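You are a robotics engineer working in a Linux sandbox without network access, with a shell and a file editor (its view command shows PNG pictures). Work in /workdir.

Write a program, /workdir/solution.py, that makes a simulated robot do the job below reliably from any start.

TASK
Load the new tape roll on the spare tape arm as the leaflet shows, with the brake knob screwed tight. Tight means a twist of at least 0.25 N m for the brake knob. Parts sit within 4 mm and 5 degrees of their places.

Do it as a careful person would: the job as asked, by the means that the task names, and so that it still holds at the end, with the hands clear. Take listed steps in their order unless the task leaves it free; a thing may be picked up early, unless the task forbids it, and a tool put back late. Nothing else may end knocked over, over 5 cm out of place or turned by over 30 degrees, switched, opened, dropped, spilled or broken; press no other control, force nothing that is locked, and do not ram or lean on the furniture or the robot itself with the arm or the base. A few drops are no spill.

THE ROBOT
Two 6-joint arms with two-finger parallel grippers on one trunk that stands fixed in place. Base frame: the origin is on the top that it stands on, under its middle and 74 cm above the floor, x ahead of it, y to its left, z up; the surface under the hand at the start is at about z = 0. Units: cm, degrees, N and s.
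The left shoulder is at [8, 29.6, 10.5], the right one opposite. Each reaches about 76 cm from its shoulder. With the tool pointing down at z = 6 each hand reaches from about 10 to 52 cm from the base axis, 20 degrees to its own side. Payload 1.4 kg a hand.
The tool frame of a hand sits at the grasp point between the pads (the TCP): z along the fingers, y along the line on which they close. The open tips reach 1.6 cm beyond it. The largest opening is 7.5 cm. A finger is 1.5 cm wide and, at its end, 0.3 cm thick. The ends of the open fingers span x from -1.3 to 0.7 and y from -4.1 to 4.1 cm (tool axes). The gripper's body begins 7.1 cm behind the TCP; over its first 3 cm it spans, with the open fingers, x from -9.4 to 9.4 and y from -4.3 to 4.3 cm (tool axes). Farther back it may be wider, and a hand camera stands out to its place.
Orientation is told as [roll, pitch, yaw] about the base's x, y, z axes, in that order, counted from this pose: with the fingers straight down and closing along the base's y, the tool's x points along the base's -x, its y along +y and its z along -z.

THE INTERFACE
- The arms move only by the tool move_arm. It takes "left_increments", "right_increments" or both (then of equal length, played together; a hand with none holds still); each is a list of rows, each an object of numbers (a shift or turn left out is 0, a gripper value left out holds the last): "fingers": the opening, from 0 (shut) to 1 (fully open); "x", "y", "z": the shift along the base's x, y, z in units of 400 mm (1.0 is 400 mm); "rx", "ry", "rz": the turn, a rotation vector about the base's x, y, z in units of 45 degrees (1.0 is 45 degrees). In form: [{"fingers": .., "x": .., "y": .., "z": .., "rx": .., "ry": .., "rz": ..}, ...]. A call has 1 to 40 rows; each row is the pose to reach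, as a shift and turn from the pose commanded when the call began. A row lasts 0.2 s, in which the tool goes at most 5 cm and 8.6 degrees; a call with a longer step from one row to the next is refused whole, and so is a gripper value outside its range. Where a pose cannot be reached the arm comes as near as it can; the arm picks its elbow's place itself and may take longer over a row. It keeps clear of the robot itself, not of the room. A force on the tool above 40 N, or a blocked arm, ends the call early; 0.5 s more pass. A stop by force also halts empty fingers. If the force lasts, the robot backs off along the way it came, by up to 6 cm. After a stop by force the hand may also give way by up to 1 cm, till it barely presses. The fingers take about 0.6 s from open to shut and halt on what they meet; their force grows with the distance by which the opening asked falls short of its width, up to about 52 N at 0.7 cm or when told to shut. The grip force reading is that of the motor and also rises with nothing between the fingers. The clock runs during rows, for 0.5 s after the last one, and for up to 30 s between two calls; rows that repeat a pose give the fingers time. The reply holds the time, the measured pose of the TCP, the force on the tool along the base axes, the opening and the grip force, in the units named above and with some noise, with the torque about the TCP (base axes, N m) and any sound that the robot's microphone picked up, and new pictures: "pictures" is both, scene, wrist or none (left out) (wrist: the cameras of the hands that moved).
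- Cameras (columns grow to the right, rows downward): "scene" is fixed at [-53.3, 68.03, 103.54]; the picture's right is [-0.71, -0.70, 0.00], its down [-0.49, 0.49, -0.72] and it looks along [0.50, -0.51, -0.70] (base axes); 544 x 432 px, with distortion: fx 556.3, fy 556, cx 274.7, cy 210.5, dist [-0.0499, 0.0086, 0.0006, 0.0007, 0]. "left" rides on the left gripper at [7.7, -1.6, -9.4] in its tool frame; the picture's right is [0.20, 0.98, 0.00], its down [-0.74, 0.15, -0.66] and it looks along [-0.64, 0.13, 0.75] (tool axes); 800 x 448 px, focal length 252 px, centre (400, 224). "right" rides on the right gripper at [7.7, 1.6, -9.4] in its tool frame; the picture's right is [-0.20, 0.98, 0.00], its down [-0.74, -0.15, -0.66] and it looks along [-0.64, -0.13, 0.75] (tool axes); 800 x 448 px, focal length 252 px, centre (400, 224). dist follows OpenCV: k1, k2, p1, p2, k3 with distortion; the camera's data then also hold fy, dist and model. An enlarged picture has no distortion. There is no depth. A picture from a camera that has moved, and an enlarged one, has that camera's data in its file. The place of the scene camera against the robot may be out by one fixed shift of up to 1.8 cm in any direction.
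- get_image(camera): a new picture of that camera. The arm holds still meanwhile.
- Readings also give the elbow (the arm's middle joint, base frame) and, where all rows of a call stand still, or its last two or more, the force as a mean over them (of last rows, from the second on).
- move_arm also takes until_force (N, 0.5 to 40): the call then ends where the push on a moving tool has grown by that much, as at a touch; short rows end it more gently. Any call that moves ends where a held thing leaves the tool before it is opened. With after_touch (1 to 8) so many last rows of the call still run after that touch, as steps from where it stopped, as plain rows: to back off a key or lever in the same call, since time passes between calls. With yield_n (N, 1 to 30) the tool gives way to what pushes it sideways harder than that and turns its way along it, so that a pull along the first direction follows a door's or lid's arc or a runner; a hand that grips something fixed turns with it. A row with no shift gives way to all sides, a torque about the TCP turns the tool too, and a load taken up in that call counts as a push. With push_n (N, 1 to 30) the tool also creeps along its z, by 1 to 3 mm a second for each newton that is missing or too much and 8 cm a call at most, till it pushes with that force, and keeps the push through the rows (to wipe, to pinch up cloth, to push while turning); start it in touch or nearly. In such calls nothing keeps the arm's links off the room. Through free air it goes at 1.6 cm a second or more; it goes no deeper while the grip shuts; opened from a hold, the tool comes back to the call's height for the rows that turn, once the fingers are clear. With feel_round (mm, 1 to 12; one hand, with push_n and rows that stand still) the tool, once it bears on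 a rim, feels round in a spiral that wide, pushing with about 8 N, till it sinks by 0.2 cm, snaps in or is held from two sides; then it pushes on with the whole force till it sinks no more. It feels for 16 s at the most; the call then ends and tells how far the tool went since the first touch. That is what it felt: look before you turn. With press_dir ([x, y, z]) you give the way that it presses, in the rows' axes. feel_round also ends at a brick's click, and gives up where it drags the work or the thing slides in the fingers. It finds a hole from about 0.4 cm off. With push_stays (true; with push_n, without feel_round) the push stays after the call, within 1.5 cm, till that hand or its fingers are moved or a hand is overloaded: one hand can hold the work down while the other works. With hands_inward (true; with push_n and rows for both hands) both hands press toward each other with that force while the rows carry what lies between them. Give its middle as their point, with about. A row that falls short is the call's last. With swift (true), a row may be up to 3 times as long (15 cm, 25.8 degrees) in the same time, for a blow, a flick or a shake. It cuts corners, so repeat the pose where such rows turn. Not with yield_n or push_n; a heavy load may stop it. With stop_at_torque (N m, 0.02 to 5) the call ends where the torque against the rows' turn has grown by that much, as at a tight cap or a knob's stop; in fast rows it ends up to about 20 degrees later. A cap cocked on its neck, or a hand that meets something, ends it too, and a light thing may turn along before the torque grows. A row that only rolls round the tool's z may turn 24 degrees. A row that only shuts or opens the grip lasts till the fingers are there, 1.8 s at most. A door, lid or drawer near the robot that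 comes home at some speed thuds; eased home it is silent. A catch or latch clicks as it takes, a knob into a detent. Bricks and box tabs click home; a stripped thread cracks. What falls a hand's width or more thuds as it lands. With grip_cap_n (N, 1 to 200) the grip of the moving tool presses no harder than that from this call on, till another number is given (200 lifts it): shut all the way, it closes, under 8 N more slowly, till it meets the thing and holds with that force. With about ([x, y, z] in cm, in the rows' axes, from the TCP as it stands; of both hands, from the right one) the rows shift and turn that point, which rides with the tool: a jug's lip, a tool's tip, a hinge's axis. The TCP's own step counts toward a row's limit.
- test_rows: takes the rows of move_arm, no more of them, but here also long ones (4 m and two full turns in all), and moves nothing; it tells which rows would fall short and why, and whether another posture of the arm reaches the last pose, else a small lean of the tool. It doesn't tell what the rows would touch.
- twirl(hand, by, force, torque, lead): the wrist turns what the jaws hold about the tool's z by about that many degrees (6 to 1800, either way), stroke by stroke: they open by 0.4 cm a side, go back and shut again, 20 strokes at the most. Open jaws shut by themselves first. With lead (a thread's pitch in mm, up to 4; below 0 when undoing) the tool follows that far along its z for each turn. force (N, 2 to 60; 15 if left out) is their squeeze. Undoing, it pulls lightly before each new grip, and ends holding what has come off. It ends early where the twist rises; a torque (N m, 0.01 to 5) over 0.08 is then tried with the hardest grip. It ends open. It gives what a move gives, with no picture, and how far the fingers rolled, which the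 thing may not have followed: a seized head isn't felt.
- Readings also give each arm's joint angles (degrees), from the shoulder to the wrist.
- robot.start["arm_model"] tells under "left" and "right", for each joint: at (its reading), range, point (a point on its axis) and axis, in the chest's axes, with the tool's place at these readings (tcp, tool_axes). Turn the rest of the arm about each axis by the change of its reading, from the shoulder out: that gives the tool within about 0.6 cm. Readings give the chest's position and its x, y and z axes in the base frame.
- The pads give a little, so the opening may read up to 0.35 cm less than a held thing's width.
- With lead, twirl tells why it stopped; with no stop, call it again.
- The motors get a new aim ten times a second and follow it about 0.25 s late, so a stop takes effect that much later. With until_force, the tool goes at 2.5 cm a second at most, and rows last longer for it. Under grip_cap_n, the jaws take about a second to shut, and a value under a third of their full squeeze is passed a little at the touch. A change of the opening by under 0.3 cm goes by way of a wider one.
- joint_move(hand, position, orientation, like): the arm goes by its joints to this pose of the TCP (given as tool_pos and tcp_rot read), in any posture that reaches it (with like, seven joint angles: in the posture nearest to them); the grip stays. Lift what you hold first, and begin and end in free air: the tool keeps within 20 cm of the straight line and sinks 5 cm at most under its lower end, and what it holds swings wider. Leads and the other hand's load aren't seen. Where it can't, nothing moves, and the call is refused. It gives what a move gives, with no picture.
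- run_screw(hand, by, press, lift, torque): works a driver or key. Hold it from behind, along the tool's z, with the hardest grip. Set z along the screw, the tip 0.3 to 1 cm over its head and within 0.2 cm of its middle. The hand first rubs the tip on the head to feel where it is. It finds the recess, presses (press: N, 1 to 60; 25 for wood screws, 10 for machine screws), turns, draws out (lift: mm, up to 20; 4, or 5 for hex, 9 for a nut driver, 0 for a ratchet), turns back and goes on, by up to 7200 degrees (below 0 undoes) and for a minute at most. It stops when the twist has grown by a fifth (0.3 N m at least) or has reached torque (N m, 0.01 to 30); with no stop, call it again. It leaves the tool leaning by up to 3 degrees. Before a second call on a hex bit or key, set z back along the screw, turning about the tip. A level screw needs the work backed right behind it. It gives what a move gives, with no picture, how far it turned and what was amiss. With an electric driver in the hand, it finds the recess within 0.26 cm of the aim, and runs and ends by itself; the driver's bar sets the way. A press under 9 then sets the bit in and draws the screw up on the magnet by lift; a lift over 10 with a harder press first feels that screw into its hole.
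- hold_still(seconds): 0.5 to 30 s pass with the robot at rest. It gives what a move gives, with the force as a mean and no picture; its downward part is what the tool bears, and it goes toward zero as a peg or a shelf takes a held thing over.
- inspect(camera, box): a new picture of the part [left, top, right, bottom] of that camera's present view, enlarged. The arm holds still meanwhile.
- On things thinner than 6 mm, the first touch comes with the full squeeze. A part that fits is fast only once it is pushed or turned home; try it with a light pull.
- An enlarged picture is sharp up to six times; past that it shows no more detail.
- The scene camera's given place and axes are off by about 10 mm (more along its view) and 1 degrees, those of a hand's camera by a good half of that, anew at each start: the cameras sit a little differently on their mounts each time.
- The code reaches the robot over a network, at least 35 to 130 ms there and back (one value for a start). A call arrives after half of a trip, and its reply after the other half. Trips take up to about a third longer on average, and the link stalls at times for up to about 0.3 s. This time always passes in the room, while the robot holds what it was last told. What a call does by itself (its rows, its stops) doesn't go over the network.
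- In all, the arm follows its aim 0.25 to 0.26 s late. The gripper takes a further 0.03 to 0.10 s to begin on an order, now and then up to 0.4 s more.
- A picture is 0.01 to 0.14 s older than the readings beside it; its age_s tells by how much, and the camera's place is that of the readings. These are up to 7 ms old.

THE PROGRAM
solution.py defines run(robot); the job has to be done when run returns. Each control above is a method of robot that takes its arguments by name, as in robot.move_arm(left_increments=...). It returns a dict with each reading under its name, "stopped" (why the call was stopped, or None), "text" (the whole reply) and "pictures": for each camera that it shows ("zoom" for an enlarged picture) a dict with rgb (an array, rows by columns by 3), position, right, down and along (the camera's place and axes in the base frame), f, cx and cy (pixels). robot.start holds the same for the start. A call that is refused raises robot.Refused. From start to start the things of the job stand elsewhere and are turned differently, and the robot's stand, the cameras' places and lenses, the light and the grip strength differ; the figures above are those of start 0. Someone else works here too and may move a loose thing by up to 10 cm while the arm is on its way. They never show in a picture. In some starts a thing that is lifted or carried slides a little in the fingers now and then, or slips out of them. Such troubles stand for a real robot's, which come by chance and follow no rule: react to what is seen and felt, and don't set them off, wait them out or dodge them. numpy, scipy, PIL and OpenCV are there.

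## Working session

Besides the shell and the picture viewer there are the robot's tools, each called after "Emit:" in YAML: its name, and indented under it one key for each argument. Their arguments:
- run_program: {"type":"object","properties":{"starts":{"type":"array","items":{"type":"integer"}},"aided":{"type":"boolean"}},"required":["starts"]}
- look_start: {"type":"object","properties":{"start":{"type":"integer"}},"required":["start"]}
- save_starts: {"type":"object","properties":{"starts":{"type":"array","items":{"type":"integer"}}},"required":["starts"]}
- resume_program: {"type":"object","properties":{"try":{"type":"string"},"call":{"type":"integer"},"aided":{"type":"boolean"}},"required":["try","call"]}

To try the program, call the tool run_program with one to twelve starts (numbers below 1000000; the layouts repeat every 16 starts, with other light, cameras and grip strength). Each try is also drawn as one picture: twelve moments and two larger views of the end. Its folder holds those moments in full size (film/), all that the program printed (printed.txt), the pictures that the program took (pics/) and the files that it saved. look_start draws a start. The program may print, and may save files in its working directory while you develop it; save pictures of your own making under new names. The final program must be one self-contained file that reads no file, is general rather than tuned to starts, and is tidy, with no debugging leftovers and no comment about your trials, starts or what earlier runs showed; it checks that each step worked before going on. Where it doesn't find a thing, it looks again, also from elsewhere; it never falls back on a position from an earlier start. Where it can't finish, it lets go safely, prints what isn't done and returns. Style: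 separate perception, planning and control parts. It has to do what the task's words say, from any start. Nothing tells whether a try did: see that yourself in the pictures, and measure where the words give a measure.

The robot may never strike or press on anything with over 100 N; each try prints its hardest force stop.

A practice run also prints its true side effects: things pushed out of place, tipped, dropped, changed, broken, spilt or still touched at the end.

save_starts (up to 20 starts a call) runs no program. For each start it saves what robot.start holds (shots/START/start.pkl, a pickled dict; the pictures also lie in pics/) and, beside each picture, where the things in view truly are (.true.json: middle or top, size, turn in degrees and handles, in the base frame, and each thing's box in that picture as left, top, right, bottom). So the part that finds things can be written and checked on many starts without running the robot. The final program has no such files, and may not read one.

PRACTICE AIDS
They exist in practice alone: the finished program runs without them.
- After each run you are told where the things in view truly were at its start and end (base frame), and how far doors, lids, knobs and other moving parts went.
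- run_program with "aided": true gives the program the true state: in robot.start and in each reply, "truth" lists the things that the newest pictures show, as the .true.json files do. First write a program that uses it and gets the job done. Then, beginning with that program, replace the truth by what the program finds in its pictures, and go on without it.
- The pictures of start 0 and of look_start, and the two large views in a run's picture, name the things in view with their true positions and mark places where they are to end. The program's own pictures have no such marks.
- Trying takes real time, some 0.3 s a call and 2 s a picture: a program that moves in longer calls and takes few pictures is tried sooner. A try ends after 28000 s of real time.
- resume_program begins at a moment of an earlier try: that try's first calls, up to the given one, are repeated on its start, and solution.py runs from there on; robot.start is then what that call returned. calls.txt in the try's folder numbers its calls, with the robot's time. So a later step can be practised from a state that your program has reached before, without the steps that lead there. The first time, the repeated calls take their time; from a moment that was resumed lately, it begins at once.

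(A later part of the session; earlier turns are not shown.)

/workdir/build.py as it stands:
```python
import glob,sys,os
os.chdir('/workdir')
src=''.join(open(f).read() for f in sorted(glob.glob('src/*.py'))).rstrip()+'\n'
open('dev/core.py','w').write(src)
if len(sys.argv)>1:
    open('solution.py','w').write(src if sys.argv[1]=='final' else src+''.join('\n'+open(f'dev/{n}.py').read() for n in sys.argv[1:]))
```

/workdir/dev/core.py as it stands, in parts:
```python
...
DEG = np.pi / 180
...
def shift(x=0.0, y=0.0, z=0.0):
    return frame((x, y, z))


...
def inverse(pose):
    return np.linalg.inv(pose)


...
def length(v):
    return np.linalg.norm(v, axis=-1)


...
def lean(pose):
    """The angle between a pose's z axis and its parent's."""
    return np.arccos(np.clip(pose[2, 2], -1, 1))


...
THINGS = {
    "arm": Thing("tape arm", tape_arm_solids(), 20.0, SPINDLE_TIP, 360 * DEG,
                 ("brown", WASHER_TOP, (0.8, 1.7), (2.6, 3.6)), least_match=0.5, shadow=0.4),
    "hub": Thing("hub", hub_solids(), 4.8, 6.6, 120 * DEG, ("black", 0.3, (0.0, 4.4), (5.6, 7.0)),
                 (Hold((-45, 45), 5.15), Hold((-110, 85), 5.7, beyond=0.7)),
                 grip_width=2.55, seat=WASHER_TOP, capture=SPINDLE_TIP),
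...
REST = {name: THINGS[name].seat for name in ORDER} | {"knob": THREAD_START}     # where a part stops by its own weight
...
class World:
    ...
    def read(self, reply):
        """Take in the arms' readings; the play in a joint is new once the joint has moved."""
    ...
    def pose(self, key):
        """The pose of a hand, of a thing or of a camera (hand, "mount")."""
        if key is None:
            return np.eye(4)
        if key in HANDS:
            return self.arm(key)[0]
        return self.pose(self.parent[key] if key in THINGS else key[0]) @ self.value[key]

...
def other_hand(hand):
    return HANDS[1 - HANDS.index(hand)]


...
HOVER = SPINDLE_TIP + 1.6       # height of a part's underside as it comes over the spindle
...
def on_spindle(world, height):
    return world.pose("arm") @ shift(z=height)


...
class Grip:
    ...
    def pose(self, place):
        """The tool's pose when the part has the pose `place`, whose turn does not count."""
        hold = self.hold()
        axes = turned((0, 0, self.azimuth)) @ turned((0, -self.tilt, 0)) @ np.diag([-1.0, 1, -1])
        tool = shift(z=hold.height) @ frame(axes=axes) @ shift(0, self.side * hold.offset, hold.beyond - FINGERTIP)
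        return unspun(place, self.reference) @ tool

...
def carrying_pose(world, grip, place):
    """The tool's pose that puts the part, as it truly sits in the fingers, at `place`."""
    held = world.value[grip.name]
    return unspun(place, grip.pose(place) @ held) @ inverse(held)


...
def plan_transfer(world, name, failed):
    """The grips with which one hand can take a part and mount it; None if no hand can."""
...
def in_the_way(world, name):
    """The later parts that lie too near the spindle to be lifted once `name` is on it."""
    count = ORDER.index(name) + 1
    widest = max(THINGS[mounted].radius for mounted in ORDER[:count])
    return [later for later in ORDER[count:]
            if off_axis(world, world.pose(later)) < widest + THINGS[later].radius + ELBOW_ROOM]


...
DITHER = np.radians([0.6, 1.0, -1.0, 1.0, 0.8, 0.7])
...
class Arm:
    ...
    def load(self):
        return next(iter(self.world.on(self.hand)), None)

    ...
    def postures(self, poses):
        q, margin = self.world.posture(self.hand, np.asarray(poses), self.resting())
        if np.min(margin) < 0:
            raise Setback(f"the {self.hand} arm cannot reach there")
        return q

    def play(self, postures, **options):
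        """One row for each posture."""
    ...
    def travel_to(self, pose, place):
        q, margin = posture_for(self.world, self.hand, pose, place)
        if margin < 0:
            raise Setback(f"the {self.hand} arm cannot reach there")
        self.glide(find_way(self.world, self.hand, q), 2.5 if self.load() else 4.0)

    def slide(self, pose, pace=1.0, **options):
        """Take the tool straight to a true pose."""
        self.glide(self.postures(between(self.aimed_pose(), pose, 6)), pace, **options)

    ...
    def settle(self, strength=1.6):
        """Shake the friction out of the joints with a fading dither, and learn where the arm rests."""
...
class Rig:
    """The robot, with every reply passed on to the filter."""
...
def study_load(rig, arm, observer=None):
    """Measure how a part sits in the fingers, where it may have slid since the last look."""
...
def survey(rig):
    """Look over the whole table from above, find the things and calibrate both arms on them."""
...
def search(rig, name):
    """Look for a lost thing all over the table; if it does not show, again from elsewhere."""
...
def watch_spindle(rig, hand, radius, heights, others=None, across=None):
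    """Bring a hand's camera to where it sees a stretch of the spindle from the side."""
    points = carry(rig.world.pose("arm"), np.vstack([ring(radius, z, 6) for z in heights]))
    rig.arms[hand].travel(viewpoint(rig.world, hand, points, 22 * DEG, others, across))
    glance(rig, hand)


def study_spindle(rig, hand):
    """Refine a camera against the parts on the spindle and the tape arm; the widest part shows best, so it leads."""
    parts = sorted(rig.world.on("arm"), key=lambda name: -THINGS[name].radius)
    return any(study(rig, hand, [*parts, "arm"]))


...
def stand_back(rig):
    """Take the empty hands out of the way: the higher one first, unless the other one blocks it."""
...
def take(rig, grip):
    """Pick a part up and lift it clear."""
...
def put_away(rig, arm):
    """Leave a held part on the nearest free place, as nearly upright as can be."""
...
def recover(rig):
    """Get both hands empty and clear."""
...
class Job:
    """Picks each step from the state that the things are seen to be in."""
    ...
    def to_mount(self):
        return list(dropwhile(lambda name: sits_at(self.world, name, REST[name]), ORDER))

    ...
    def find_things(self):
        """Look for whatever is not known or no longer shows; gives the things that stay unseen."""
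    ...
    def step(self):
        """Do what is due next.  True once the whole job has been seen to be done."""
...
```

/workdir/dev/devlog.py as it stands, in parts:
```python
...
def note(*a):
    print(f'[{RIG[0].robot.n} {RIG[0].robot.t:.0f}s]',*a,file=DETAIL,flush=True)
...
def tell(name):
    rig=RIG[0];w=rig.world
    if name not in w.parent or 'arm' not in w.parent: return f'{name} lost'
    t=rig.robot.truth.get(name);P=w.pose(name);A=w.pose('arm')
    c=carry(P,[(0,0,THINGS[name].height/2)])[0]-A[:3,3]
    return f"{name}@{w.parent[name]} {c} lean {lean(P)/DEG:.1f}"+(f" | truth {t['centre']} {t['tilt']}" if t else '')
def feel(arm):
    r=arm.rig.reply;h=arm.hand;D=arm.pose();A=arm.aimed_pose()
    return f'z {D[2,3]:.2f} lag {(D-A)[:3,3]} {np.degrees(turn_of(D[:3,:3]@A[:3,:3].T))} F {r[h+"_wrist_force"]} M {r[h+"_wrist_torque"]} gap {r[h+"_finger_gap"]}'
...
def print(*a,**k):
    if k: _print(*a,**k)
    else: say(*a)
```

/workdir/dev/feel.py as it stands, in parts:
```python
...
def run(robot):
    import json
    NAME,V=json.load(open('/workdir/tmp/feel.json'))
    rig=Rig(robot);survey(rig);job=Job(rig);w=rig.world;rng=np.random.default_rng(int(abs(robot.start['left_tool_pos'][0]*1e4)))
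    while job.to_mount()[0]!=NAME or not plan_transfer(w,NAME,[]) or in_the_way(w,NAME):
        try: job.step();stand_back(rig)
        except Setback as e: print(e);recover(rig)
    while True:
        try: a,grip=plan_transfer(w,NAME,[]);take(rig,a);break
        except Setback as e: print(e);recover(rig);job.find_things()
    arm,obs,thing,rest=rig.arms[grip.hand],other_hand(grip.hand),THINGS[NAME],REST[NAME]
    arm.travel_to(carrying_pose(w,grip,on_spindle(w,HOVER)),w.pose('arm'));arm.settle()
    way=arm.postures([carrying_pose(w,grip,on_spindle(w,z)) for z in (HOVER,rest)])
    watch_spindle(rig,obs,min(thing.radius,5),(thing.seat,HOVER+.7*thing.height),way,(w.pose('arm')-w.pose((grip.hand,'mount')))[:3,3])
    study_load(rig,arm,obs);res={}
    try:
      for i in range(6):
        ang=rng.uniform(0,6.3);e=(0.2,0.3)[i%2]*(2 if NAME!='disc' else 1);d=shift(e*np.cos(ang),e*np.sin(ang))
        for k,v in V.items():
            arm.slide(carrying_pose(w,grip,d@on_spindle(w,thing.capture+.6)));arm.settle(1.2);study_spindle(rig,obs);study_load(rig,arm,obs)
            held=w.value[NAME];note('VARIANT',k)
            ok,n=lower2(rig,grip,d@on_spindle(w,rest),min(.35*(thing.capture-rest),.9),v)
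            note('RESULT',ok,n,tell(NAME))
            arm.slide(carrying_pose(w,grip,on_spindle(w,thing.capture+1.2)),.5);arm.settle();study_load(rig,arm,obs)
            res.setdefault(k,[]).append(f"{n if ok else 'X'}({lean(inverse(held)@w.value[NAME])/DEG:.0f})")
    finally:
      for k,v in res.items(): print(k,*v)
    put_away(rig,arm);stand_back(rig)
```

```bash
cd /workdir && grep -nE "VARIANT|FEEL|DITHER|RESULT|!" runs/030_start115/detail.txt | cut -c1-330 | head -60
```

```text
145:[137 296s] VARIANT old
159:[146 315s] RESULT False 2 disc@right [-0.05 -0.06 10.35] lean 1.9 | truth [30.9, 10.0, 10.3] 2
172:[155 324s] VARIANT feel
179:[160 347s] ! ['the right tool went since the first touch: [0.0, 0.05, -0.02]']
180:[160 347s] FEEL None 17.399999999999977 1.248227547534956 z 12.05 lag [-0.24  0.23  1.18] [ 1.52 -2.43 -0.1 ] F [-3.8, -6.7, 9.4] M [-0.23, -0.01, -0.02] gap 4.11
186:[164 367s] ! ['the right tool went since the first touch: [-0.03, 0.09, -0.01]']
187:[164 367s] FEEL None 17.200000000000045 1.2250330781663514 z 12.04 lag [-0.09  0.27  1.35] [ 0.61 -1.63 -0.18] F [-3.2, -5.5, 10.4] M [-0.31, -0.02, -0.08] gap 4.11
193:[167 370s] RESULT False 2 disc@right [-0.23  0.21 10.49] lean 0.3 | truth [30.8, 10.2, 10.7] 1
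206:[176 380s] VARIANT d1
212:[180 390s] DITHER 1.4384125675788155 z 12.23 lag [0.1  0.39 0.37] [ 1.36 -0.7  -0.09] F [-1.8, -3.0, 2.0] M [0.03, -0.02, -0.01] gap 4.11
218:[184 398s] DITHER 1.3955922634399425 z 12.19 lag [0.08 0.32 0.38] [ 1.28 -0.64 -0.06] F [-1.0, -2.6, 3.9] M [-0.02, -0.02, -0.01] gap 4.11
224:[187 400s] RESULT False 2 disc@right [-0.16  0.38 10.66] lean 1.3 | truth [30.9, 10.4, 10.7] 2
237:[196 410s] VARIANT d2
243:[200 420s] DITHER 1.4250467829139328 z 12.22 lag [ 0.06 -0.02  0.43] [ 0.25 -0.31 -0.15] F [-0.4, 0.8, 2.1] M [0.03, -0.02, 0.01] gap 4.11
249:[204 428s] DITHER 1.4210036049767503 z 12.23 lag [-0.18 -0.23  0.42] [-0.14 -0.14 -0.25] F [-1.9, -3.7, -0.8] M [0.11, -0.04, 0.01] gap 4.11
255:[207 431s] RESULT False 2 disc@right [-0.32 -0.28 10.7 ] lean 0.3 | truth [30.6, 9.8, 10.7] 0
268:[216 440s] VARIANT old
282:[225 459s] RESULT False 2 disc@right [ 0.72  0.24 10.79] lean 2.1 | truth [31.6, 10.3, 10.8] 2
295:[234 468s] VARIANT feel
302:[239 491s] ! ['the right tool went since the first touch: [0.01, 0.13, 0.13]']
303:[239 491s] FEEL None 17.19999999999999 1.5221369508134632 z 12.24 lag [0.07 0.18 1.35] [ 5.89 -4.01  0.72] F [-0.3, 1.2, 8.4] M [-0.16, 0.08, -0.04] gap 4.11
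309:[243 513s] ! ['the right tool went since the first touch: [0.07, 0.21, -0.04]']
310:[243 513s] FEEL None 17.399999999999977 1.2647416943082224 z 12.07 lag [0.38 0.46 1.14] [ 0.08  1.05 -0.5 ] F [0.1, 5.2, 14.1] M [-0.25, -0.01, -0.1] gap 4.11
316:[246 516s] RESULT False 2 disc@right [ 0.62  0.39 10.49] lean 0.8 | truth [31.5, 10.5, 10.7] 1
329:[255 525s] VARIANT d1
335:[259 535s] DITHER 1.4013864601488777 z 12.18 lag [ 0.12 -0.11  0.45] [ 0.09 -0.43 -0.26] F [1.7, 3.7, 9.4] M [0.05, 0.14, 0.01] gap 4.11
341:[263 543s] DITHER 1.4046813763228538 z 12.18 lag [ 0.1  -0.22  0.46] [ 0.03 -0.47 -0.11] F [2.5, 4.0, 7.2] M [0.07, 0.14, 0.01] gap 4.11
347:[266 546s] RESULT False 2 disc@right [ 0.36 -0.27 10.61] lean 0.5 | truth [31.4, 9.8, 10.7] 1
360:[275 555s] VARIANT d2
366:[279 565s] DITHER 1.4527950159351057 z 12.22 lag [0.13 0.18 0.45] [ 0.73 -0.44  0.13] F [-1.6, -2.0, -1.3] M [0.03, -0.03, 0.0] gap 4.11
372:[283 573s] DITHER 1.431689222666927 z 12.20 lag [0.07 0.25 0.41] [ 1.02 -0.39  0.22] F [-1.8, -2.7, -0.1] M [0.04, -0.03, 0.04] gap 4.11
378:[286 576s] RESULT False 2 disc@right [ 0.39  0.22 10.7 ] lean 0.9 | truth [31.4, 10.2, 10.7] 1
391:[295 586s] VARIANT old
405:[304 604s] RESULT False 2 disc@right [ 0.33  0.43 10.77] lean 1.8 | truth [31.3, 10.4, 10.8] 2
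418:[313 613s] VARIANT feel
425:[318 636s] ! ['the right tool went since the first touch: [-0.02, 0.09, 0.13]']
426:[318 636s] FEEL None 17.200000000000045 1.4938212020188288 z 12.18 lag [0.21 0.33 1.33] [ 5.63 -3.73  0.99] F [-2.7, -1.8, 7.0] M [-0.15, 0.02, -0.12] gap 4.11
432:[322 657s] ! ['the right tool went since the first touch: [0.0, 0.2, -0.06]']
433:[322 657s] FEEL None 17.100000000000023 1.1832957850905022 z 11.96 lag [0.37 0.68 1.09] [-0.03  0.46 -0.52] F [-1.7, 2.0, 14.2] M [-0.28, -0.05, -0.12] gap 4.11
439:[325 660s] RESULT False 2 disc@right [ 0.42  0.84 10.46] lean 0.4 | truth [31.3, 10.9, 10.7] 0
452:[334 670s] VARIANT d1
458:[338 679s] DITHER 1.3738006870578836 z 12.10 lag [0.18 0.01 0.38] [ 0.35 -0.5  -0.2 ] F [1.0, 2.3, 6.7] M [-0.04, 0.09, 0.01] gap 4.11
464:[342 688s] DITHER 1.3518877716134714 z 12.07 lag [ 0.13 -0.14  0.42] [ 0.24 -0.69 -0.45] F [0.2, -0.7, 5.1] M [0.05, 0.03, -0.03] gap 4.11
470:[345 690s] RESULT False 2 disc@right [ 0.22  0.07 10.61] lean 0.7 | truth [31.2, 10.1, 10.7] 1
483:[354 700s] VARIANT d2
489:[358 710s] DITHER 1.4542408024155247 z 12.17 lag [0.17 0.09 0.4 ] [ 0.84 -0.67 -0.13] F [-2.3, -4.0, 0.5] M [0.06, 0.0, 0.04] gap 4.11
495:[362 718s] DITHER 1.4402993000940594 z 12.15 lag [0.28 0.11 0.42] [ 0.54 -0.81 -0.08] F [-1.3, -3.5, -0.5] M [0.06, -0.04, 0.02] gap 4.11
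501:[365 720s] RESULT False 2 disc@right [ 0.35  0.35 10.71] lean 1.0 | truth [31.4, 10.3, 10.7] 1
514:[374 730s] VARIANT old
528:[383 748s] RESULT False 2 disc@right [ 0.04  0.76 10.79] lean 2.7 | truth [30.9, 10.8, 10.8] 3
541:[392 758s] VARIANT feel
548:[397 780s] ! ['the right tool went since the first touch: [-0.05, 0.05, 0.12]']
549:[397 780s] FEEL None 17.40000000000009 1.4419804098951374 z 12.07 lag [0.25 0.6  1.22] [ 5.49 -4.29  0.69] F [-3.8, -4.4, 8.2] M [-0.26, 0.1, -0.04] gap 4.11
555:[401 802s] ! ['the right tool went since the first touch: [0.24, 0.02, -0.03]']
556:[401 802s] FEEL None 17.100000000000023 1.242309433105774 z 11.96 lag [0.76 0.68 1.19] [1.01 1.18 0.04] F [-2.3, -0.2, 11.8] M [-0.27, -0.05, -0.08] gap 4.11
562:[404 805s] RESULT False 2 disc@right [ 0.42  0.88 10.48] lean 0.7 | truth [31.3, 11.0, 10.7] 1
575:[413 814s] VARIANT d1
581:[417 824s] DITHER 1.4174792841149504 z 12.08 lag [ 0.31 -0.14  0.44] [-0.07 -1.07 -0.55] F [1.0, 1.6, 6.8] M [0.0, 0.06, -0.03] gap 4.1
587:[421 832s] DITHER 1.36142833187977 z 12.03 lag [ 0.27 -0.24  0.43] [-0.02 -1.12 -0.47] F [-0.4, 1.2, 6.3] M [0.05, 0.05, 0.0] gap 4.1
593:[424 835s] RESULT False 2 disc@right [ 0.03 -0.09 10.62] lean 1.2 | truth [31.1, 9.9, 10.7] 2
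```

```bash
cd /workdir && tail -45 runs/030_start115/detail.txt | cut -c1-220
```

```text
[582 1115s] > study_load  right
[583 1115s]       right x2.8 disc True n94 q0.89 [ 0.    0.01 -0.  ] [ 0.04  0.01 -0.04]
[583 1115s] < study_load  disc@right [-0.01 -0.23 10.66] lean 0.6 | truth [31.0, 9.7, 10.7] 1
[584 1121s] DITHER 1.362648213272557 z 11.95 lag [-0.18 -0.21  0.4 ] [0.43 0.07 0.42] F [-0.1, -2.9, -0.6] M [0.09, -0.01, 0.03] gap 4.09
[585 1122s]     slide z 11.94 lag [-0.19 -0.21  0.69] [0.44 0.06 0.43] F [-0.6, -1.2, 1.6] M [0.03, 0.0, 0.04] gap 4.09
[586 1124s]     slide z 11.92 lag [-0.18 -0.08  1.37] [ 0.7  -0.08  0.43] F [0.3, -0.8, 5.8] M [-0.04, 0.07, 0.01] gap 4.09
[586 1124s] > study_load  right
[587 1124s]       right x2.8 disc True n95 q0.87 [ 0.  0. -0.] [ 0.03 -0.01 -0.01]
[587 1124s] < study_load  disc@right [-0.17 -0.34 10.64] lean 0.6 | truth [30.9, 9.6, 10.7] 1
[588 1130s] DITHER 1.4035817976491014 z 11.99 lag [-0.18 -0.21  0.46] [0.32 0.2  0.39] F [-2.6, -3.3, -1.2] M [0.07, -0.07, 0.0] gap 4.09
[589 1131s]     slide z 11.98 lag [-0.18 -0.19  0.69] [0.33 0.2  0.39] F [-1.3, -1.0, 0.2] M [0.08, -0.05, 0.02] gap 4.09
[590 1132s]     slide z 11.93 lag [-0.12 -0.08  1.34] [0.68 0.02 0.4 ] F [0.2, 0.8, 4.1] M [-0.1, 0.04, 0.01] gap 4.09
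[590 1132s] > study_load  right
[591 1132s]       right x2.8 disc True n94 q0.89 [-0.  0.  0.] [ 0.07 -0.02 -0.01]
[591 1132s] < study_load  disc@right [-0.12 -0.34 10.65] lean 0.6 | truth [30.8, 9.6, 10.7] 1
[591 1132s] RESULT False 2 disc@right [-0.12 -0.34 10.65] lean 0.6 | truth [30.8, 9.6, 10.7] 1
[592 1135s]     slide z 12.87 lag [-0.5  -0.75 -0.32] [-0.98  1.02  0.5 ] F [-1.7, -3.9, -2.1] M [0.08, -0.04, 0.01] gap 4.09
[593 1137s] > study_load  right left
[594 1137s]       right x2.8 disc True n97 q0.88 [ 0. -0.  0.] [ 0.01 -0.   -0.01]
[595 1137s]       left x4.3 disc True n78 q0.96 [-0.07 -0.06 -0.05] [-0.28 -0.01 -0.03]
[595 1137s] < study_load  disc@right [-0.56 -0.75 11.07] lean 2.6 | truth [30.4, 9.3, 11.1] 3
[595 1137s] ** old X(0) X(0) X(0) X(0) X(0) 0(1)
[595 1137s] ** feel X(1) X(2) X(3) X(3) X(4) X(1)
[595 1137s] ** d1 X(0) X(0) X(0) X(0) X(0) X(0)
[595 1137s] ** d2 X(0) X(0) X(0) 0(0) X(0) X(0)
[595 1137s] > put_away  right
[597 1145s] > put_down  <disc right t37 s1 a45> [14. -3.  0.] l0
[600 1151s]       right x1.0 roll True n119 q0.57 [-0.06 -0.22  0.08] [-0.01  0.19  0.06]
[600 1151s]       right x1.0 disc True n97 q0.85 [ 0.01  0.04 -0.01] [-0.02 -0.02  0.47]
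[600 1151s]       right x1.0 hub True n22 q0.82 [-0.04 -0.22 -0.06] [ 0.02  0.01 -0.19]
[600 1151s]       right x1.0 knob True n143 q0.84 [ 0.18 -0.04  0.01] [-0.17  0.03  0.12]
[600 1151s] > study_load  right
[601 1151s]       right x2.8 disc True n96 q0.92 [-0.   -0.01  0.01] [-0.04  0.01 -0.08]
[601 1151s] < study_load  disc@right [-18.16 -12.99   5.68] lean 5.9 | truth [12.9, -3.1, 5.7] 6
[602 1154s]     slide z 3.61 lag [-0.16  0.64  0.33] [ 0.59  0.92 -0.62] F [1.6, 1.7, 2.1] M [-0.03, 0.07, 0.0] gap 4.08
[602 1154s] > lower  <disc right t37 s1 a45> [14. -3.  0.] l0 0.8
[603 1155s]     slide z 3.31 lag [-0.16  0.74  0.4 ] [ 0.71  0.89 -0.61] F [0.9, 0.5, 1.6] M [-0.05, 0.08, 0.08] gap 4.08
[604 1157s]     slide z 2.53 lag [-0.12  0.78  0.32] [ 0.65  0.83 -0.57] F [0.1, 0.1, 1.6] M [-0.06, 0.05, 0.0] gap 4.08
[605 1158s]     slide z 2.33 lag [0.02 1.03 0.82] [ 1.12  0.14 -0.66] F [-0.1, -0.8, 7.6] M [-0.4, 0.07, -0.09] gap 4.07
[605 1158s] < lower  disc@right [-17.06 -11.95   1.06] lean 1.1 | truth [14.0, -2.0, 1.1] 1
[605 1158s] > let_go  <disc right t37 s1 a45> 
[608 1163s] < let_go  disc@None [-16.14 -11.66   0.67] lean 1.8 | truth [14.5, -5.4, 1.0] 0
[609 1163s]       right x3.9 disc False n87 q0.12 [0.51 0.32 0.06] [ 0.09  0.02 -0.04]
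[609 1163s] X put_down the keeper disc does not stand where it was put
[609 1163s] X put_away the keeper disc does not stand where it was put
```

```bash
cd /workdir && sed -n '600,612p' runs/030_start115/calls.txt | cut -c1-400; ls runs/030_start115/ runs/030_start115/pics | tail -12; python - <<'EOF'
import pickle
f=open('/workdir/runs/030_start115/log.pkl','rb');L=[]
while True:
    try: n,k,r=pickle.load(f)
    except EOFError: break
    r['pictures']={};L.append((n,k,r))
for i in range(596,len(L)):
    n,k,r=L[i]
    print(i,n,r.get('right_tool_pos'),r.get('right_tcp_rot'),r.get('right_finger_gap'),r.get('right_wrist_force'),[(t['centre']) for t in r.get('truth') or [] if 'disc' in t['name']])
EOF
```

```text
600 1151.2 s get_image
601 1151.9 s inspect
602 1154.2 s move_arm
603 1155.3 s move_arm
604 1156.7 s move_arm
605 1158.1 s move_arm
606 1159.5 s move_arm
607 1161.2 s move_arm
608 1163.4 s move_arm
609 1163.5 s inspect
642_zoom.json
642_zoom.png
645_zoom.json
645_zoom.png
646_zoom.json
646_zoom.png
651_right.json
651_right.png
652_zoom.json
652_zoom.png
661_zoom.json
661_zoom.png
596 move_arm [29.63, 9.13, 16.42] [-1.1, -36.6, 63.0] 4.09 [-1.0, -0.5, -2.6] [[30.1, 8.8, 14.1]]
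597 move_arm [29.68, 9.12, 16.47] [-1.1, -36.7, 63.0] 4.09 [0.6, -0.3, -2.2] [[30.1, 8.8, 14.2]]
598 move_arm [11.97, -2.56, 7.89] [6.7, -35.7, 45.1] 4.09 [0.2, 3.3, 0.6] [[12.9, -3.2, 5.7]]
599 move_arm [11.97, -2.55, 7.83] [6.8, -36.3, 44.3] 4.09 [0.2, 0.1, -1.8] [[12.9, -3.1, 5.7]]
600 get_image None None None None [[12.9, -3.1, 5.7]]
601 inspect None None None None [[12.9, -3.1, 5.7]]
602 move_arm [12.68, -1.82, 4.44] [2.0, -39.1, 46.2] 4.08 [1.6, 1.7, 2.1] [[13.9, -2.5, 2.3]]
603 move_arm [12.64, -1.71, 4.14] [2.1, -39.2, 46.2] 4.08 [0.9, 0.5, 1.6] [[13.8, -2.4, 2.1]]
604 move_arm [12.67, -1.66, 3.36] [2.0, -39.2, 46.3] 4.08 [0.1, 0.1, 1.6] [[13.8, -2.3, 1.3]]
605 move_arm [12.79, -1.41, 3.16] [1.8, -40.0, 46.3] 4.07 [-0.1, -0.8, 7.6] [[14.0, -2.0, 1.1]]
606 move_arm [13.74, -1.12, 2.77] [2.7, -40.1, 44.7] 4.07 [-6.9, -3.1, 19.2] [[15.0, -1.6, 1.1]]
607 move_arm [13.84, -0.74, 2.81] [3.9, -40.7, 43.5] 6.07 [-4.4, -1.4, 15.5] [[15.6, -1.7, 1.0]]
608 move_arm [11.52, -6.44, 3.54] [0.4, -33.0, 46.3] 6.09 [1.5, 2.6, 0.5] [[14.5, -5.4, 1.0]]
609 inspect None None None None [[14.5, -5.4, 1.0]]
```

```bash
cd /workdir && sed -i 's/e=(0.2,0.3)\[i%2\]/e=(0.1,0.16)[i%2]/; s/for i in range(6):/for i in range(8):/' dev/feel.py && echo '["disc",{"old":["old"],"d1":["dither",1.2,0.2,0.4],"d3":["dither",1.2,0.12,0.7],"d4":["dither",0.8,0.25,0.4]}]' > tmp/feel.json && python build.py devlog feel
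```

```text
(no output)
```

Emit:
run_program:
  starts: [105,112,115,120]
  aided: true

```text
start 105: the program ran to its end; ended at 1281 s after 800 calls; force stops 0; side effects: none; picture: runs/031_start105/film.png
truly, at the start (base frame, cm): ribbed roll hub middle [19.5, -21.8, 3.3], turned 108.0 degrees; new sealer tape roll middle [34.9, 39.5, 2.4], turned -119.0 degrees; keeper disc middle [37.2, -45.1, 1.0], turned -164.0 degrees; brake knob middle [16.7, 6.3, 1.2], turned -134.0 degrees; leaflet middle [59.7, 30.1, 13.3], turned -91.0 degrees
truly, at the end (base frame, cm): ribbed roll hub middle [31.1, 0.0, 6.4], turned 155.0 degrees; new sealer tape roll middle [31.2, 0.1, 5.9], turned 159.0 degrees; keeper disc middle [21.4, -17.8, 1.0], turned -55.0 degrees; brake knob middle [16.7, 6.3, 1.2], turned -134.0 degrees; leaflet middle [59.7, 30.1, 13.3], turned -91.0 degrees
[37] the hub slipped out of the fingers
[785] old X(0) X(0) X(0) 1(1) 0(0) 0(0) X(0) X(0)
[785] d1 0(1) X(0) 1(0) 2(1) 0(1) 1(1) X(0) X(0)
[785] d3 X(0) X(0) 1(1) X(0) 1(1) 0(0) X(0) X(0)
[785] d4 X(0) X(0) 1(2) 0(1) 1(0) 0(1) X(0) X(0)

start 112: the program ran to its end; ended at 1237 s after 744 calls; force stops 0; side effects: none; picture: runs/031_start112/film.png
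truly, at the start (base frame, cm): ribbed roll hub middle [21.0, -14.2, 3.3], turned 172.0 degrees; new sealer tape roll middle [22.4, 35.8, 2.4], turned 163.0 degrees; keeper disc middle [23.9, -43.0, 1.0], turned 48.0 degrees; brake knob middle [28.4, 10.7, 1.2], turned 16.0 degrees; leaflet middle [49.2, 14.8, 13.3], turned -87.0 degrees
truly, at the end (base frame, cm): ribbed roll hub middle [21.0, 0.1, 6.4], turned 166.0 degrees; new sealer tape roll middle [21.1, 0.0, 5.9], turned 54.0 degrees; keeper disc middle [23.2, -20.7, 1.0], turned -158.0 degrees; brake knob middle [28.4, 10.7, 1.2], turned 16.0 degrees; leaflet middle [49.2, 14.8, 13.3], turned -87.0 degrees
[728] old 1(0) 0(0) X(0) X(0) X(0) X(0) X(0) X(1)
[728] d1 0(0) 0(0) X(0) 2(1) 1(0) X(0) X(0) 2(0)
[728] d3 0(0) 1(0) 2(1) X(0) X(0) X(0) X(0) X(0)
[728] d4 1(0) 0(0) 0(0) X(0) X(0) X(0) X(0) X(0)

start 115: the program ran to its end; ended at 1097 s after 677 calls; force stops 0; side effects: none; picture: runs/031_start115/film.png
truly, at the start (base frame, cm): ribbed roll hub middle [46.9, -30.4, 3.3], turned 31.0 degrees; new sealer tape roll middle [38.4, 24.5, 2.4], turned -43.0 degrees; keeper disc middle [12.4, 9.7, 1.0], turned 121.0 degrees; brake knob middle [20.4, -14.9, 1.2], turned -130.0 degrees; leaflet middle [63.4, 38.9, 13.3], turned -90.0 degrees
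truly, at the end (base frame, cm): ribbed roll hub middle [31.0, 10.0, 6.4], turned 90.0 degrees; new sealer tape roll middle [31.1, 10.0, 5.9], turned -101.0 degrees; keeper disc middle [26.8, -26.7, 1.0], turned 93.0 degrees; brake knob middle [20.4, -14.9, 1.2], turned -130.0 degrees; leaflet middle [63.4, 38.9, 13.3], turned -90.0 degrees
[661] old X(0) 0(0) X(0) X(0) X(0) 1(0) 0(0) 1(0)
[661] d1 1(0) 0(0) X(0) X(0) 1(0) 0(0) 0(0) 0(0)
[661] d3 1(0) 0(0) 1(0) 1(0) X(0) 0(0) 0(0) X(0)
[661] d4 X(0) 1(0) X(0) X(0) X(0) 1(0) 1(0) 0(0)

start 120: the program ran to its end; ended at 1063 s after 681 calls; force stops 0; side effects: none; picture: runs/031_start120/film.png
truly, at the start (base frame, cm): ribbed roll hub middle [29.5, 8.0, 3.3], turned -41.0 degrees; new sealer tape roll middle [25.1, 28.2, 2.4], turned -76.0 degrees; keeper disc middle [24.0, -26.5, 1.0], turned 49.0 degrees; brake knob middle [40.3, -22.2, 1.2], turned 47.0 degrees; leaflet middle [56.5, 9.0, 13.3], turned -89.0 degrees
truly, at the end (base frame, cm): ribbed roll hub middle [26.0, -5.0, 6.4], turned -56.0 degrees; new sealer tape roll middle [26.1, -5.0, 5.9], turned -116.0 degrees; keeper disc middle [15.4, 13.5, 1.0], turned 47.0 degrees; brake knob middle [40.3, -22.2, 1.2], turned 47.0 degrees; leaflet middle [56.5, 9.0, 13.3], turned -89.0 degrees
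[26] something has been moved
[664] old 0(1) 1(1) 0(1) X(1) 0(1) 0(1) 0(1) X(1)
[664] d1 X(0) 0(1) 1(1) 2(2) X(0) 0(1) X(0) 0(0)
[664] d3 1(0) 0(1) 0(1) 1(1) 0(1) 0(0) 0(0) X(0)
[664] d4 0(1) 1(1) 0(1) 1(1) 0(1) 0(1) X(0) X(0)
```

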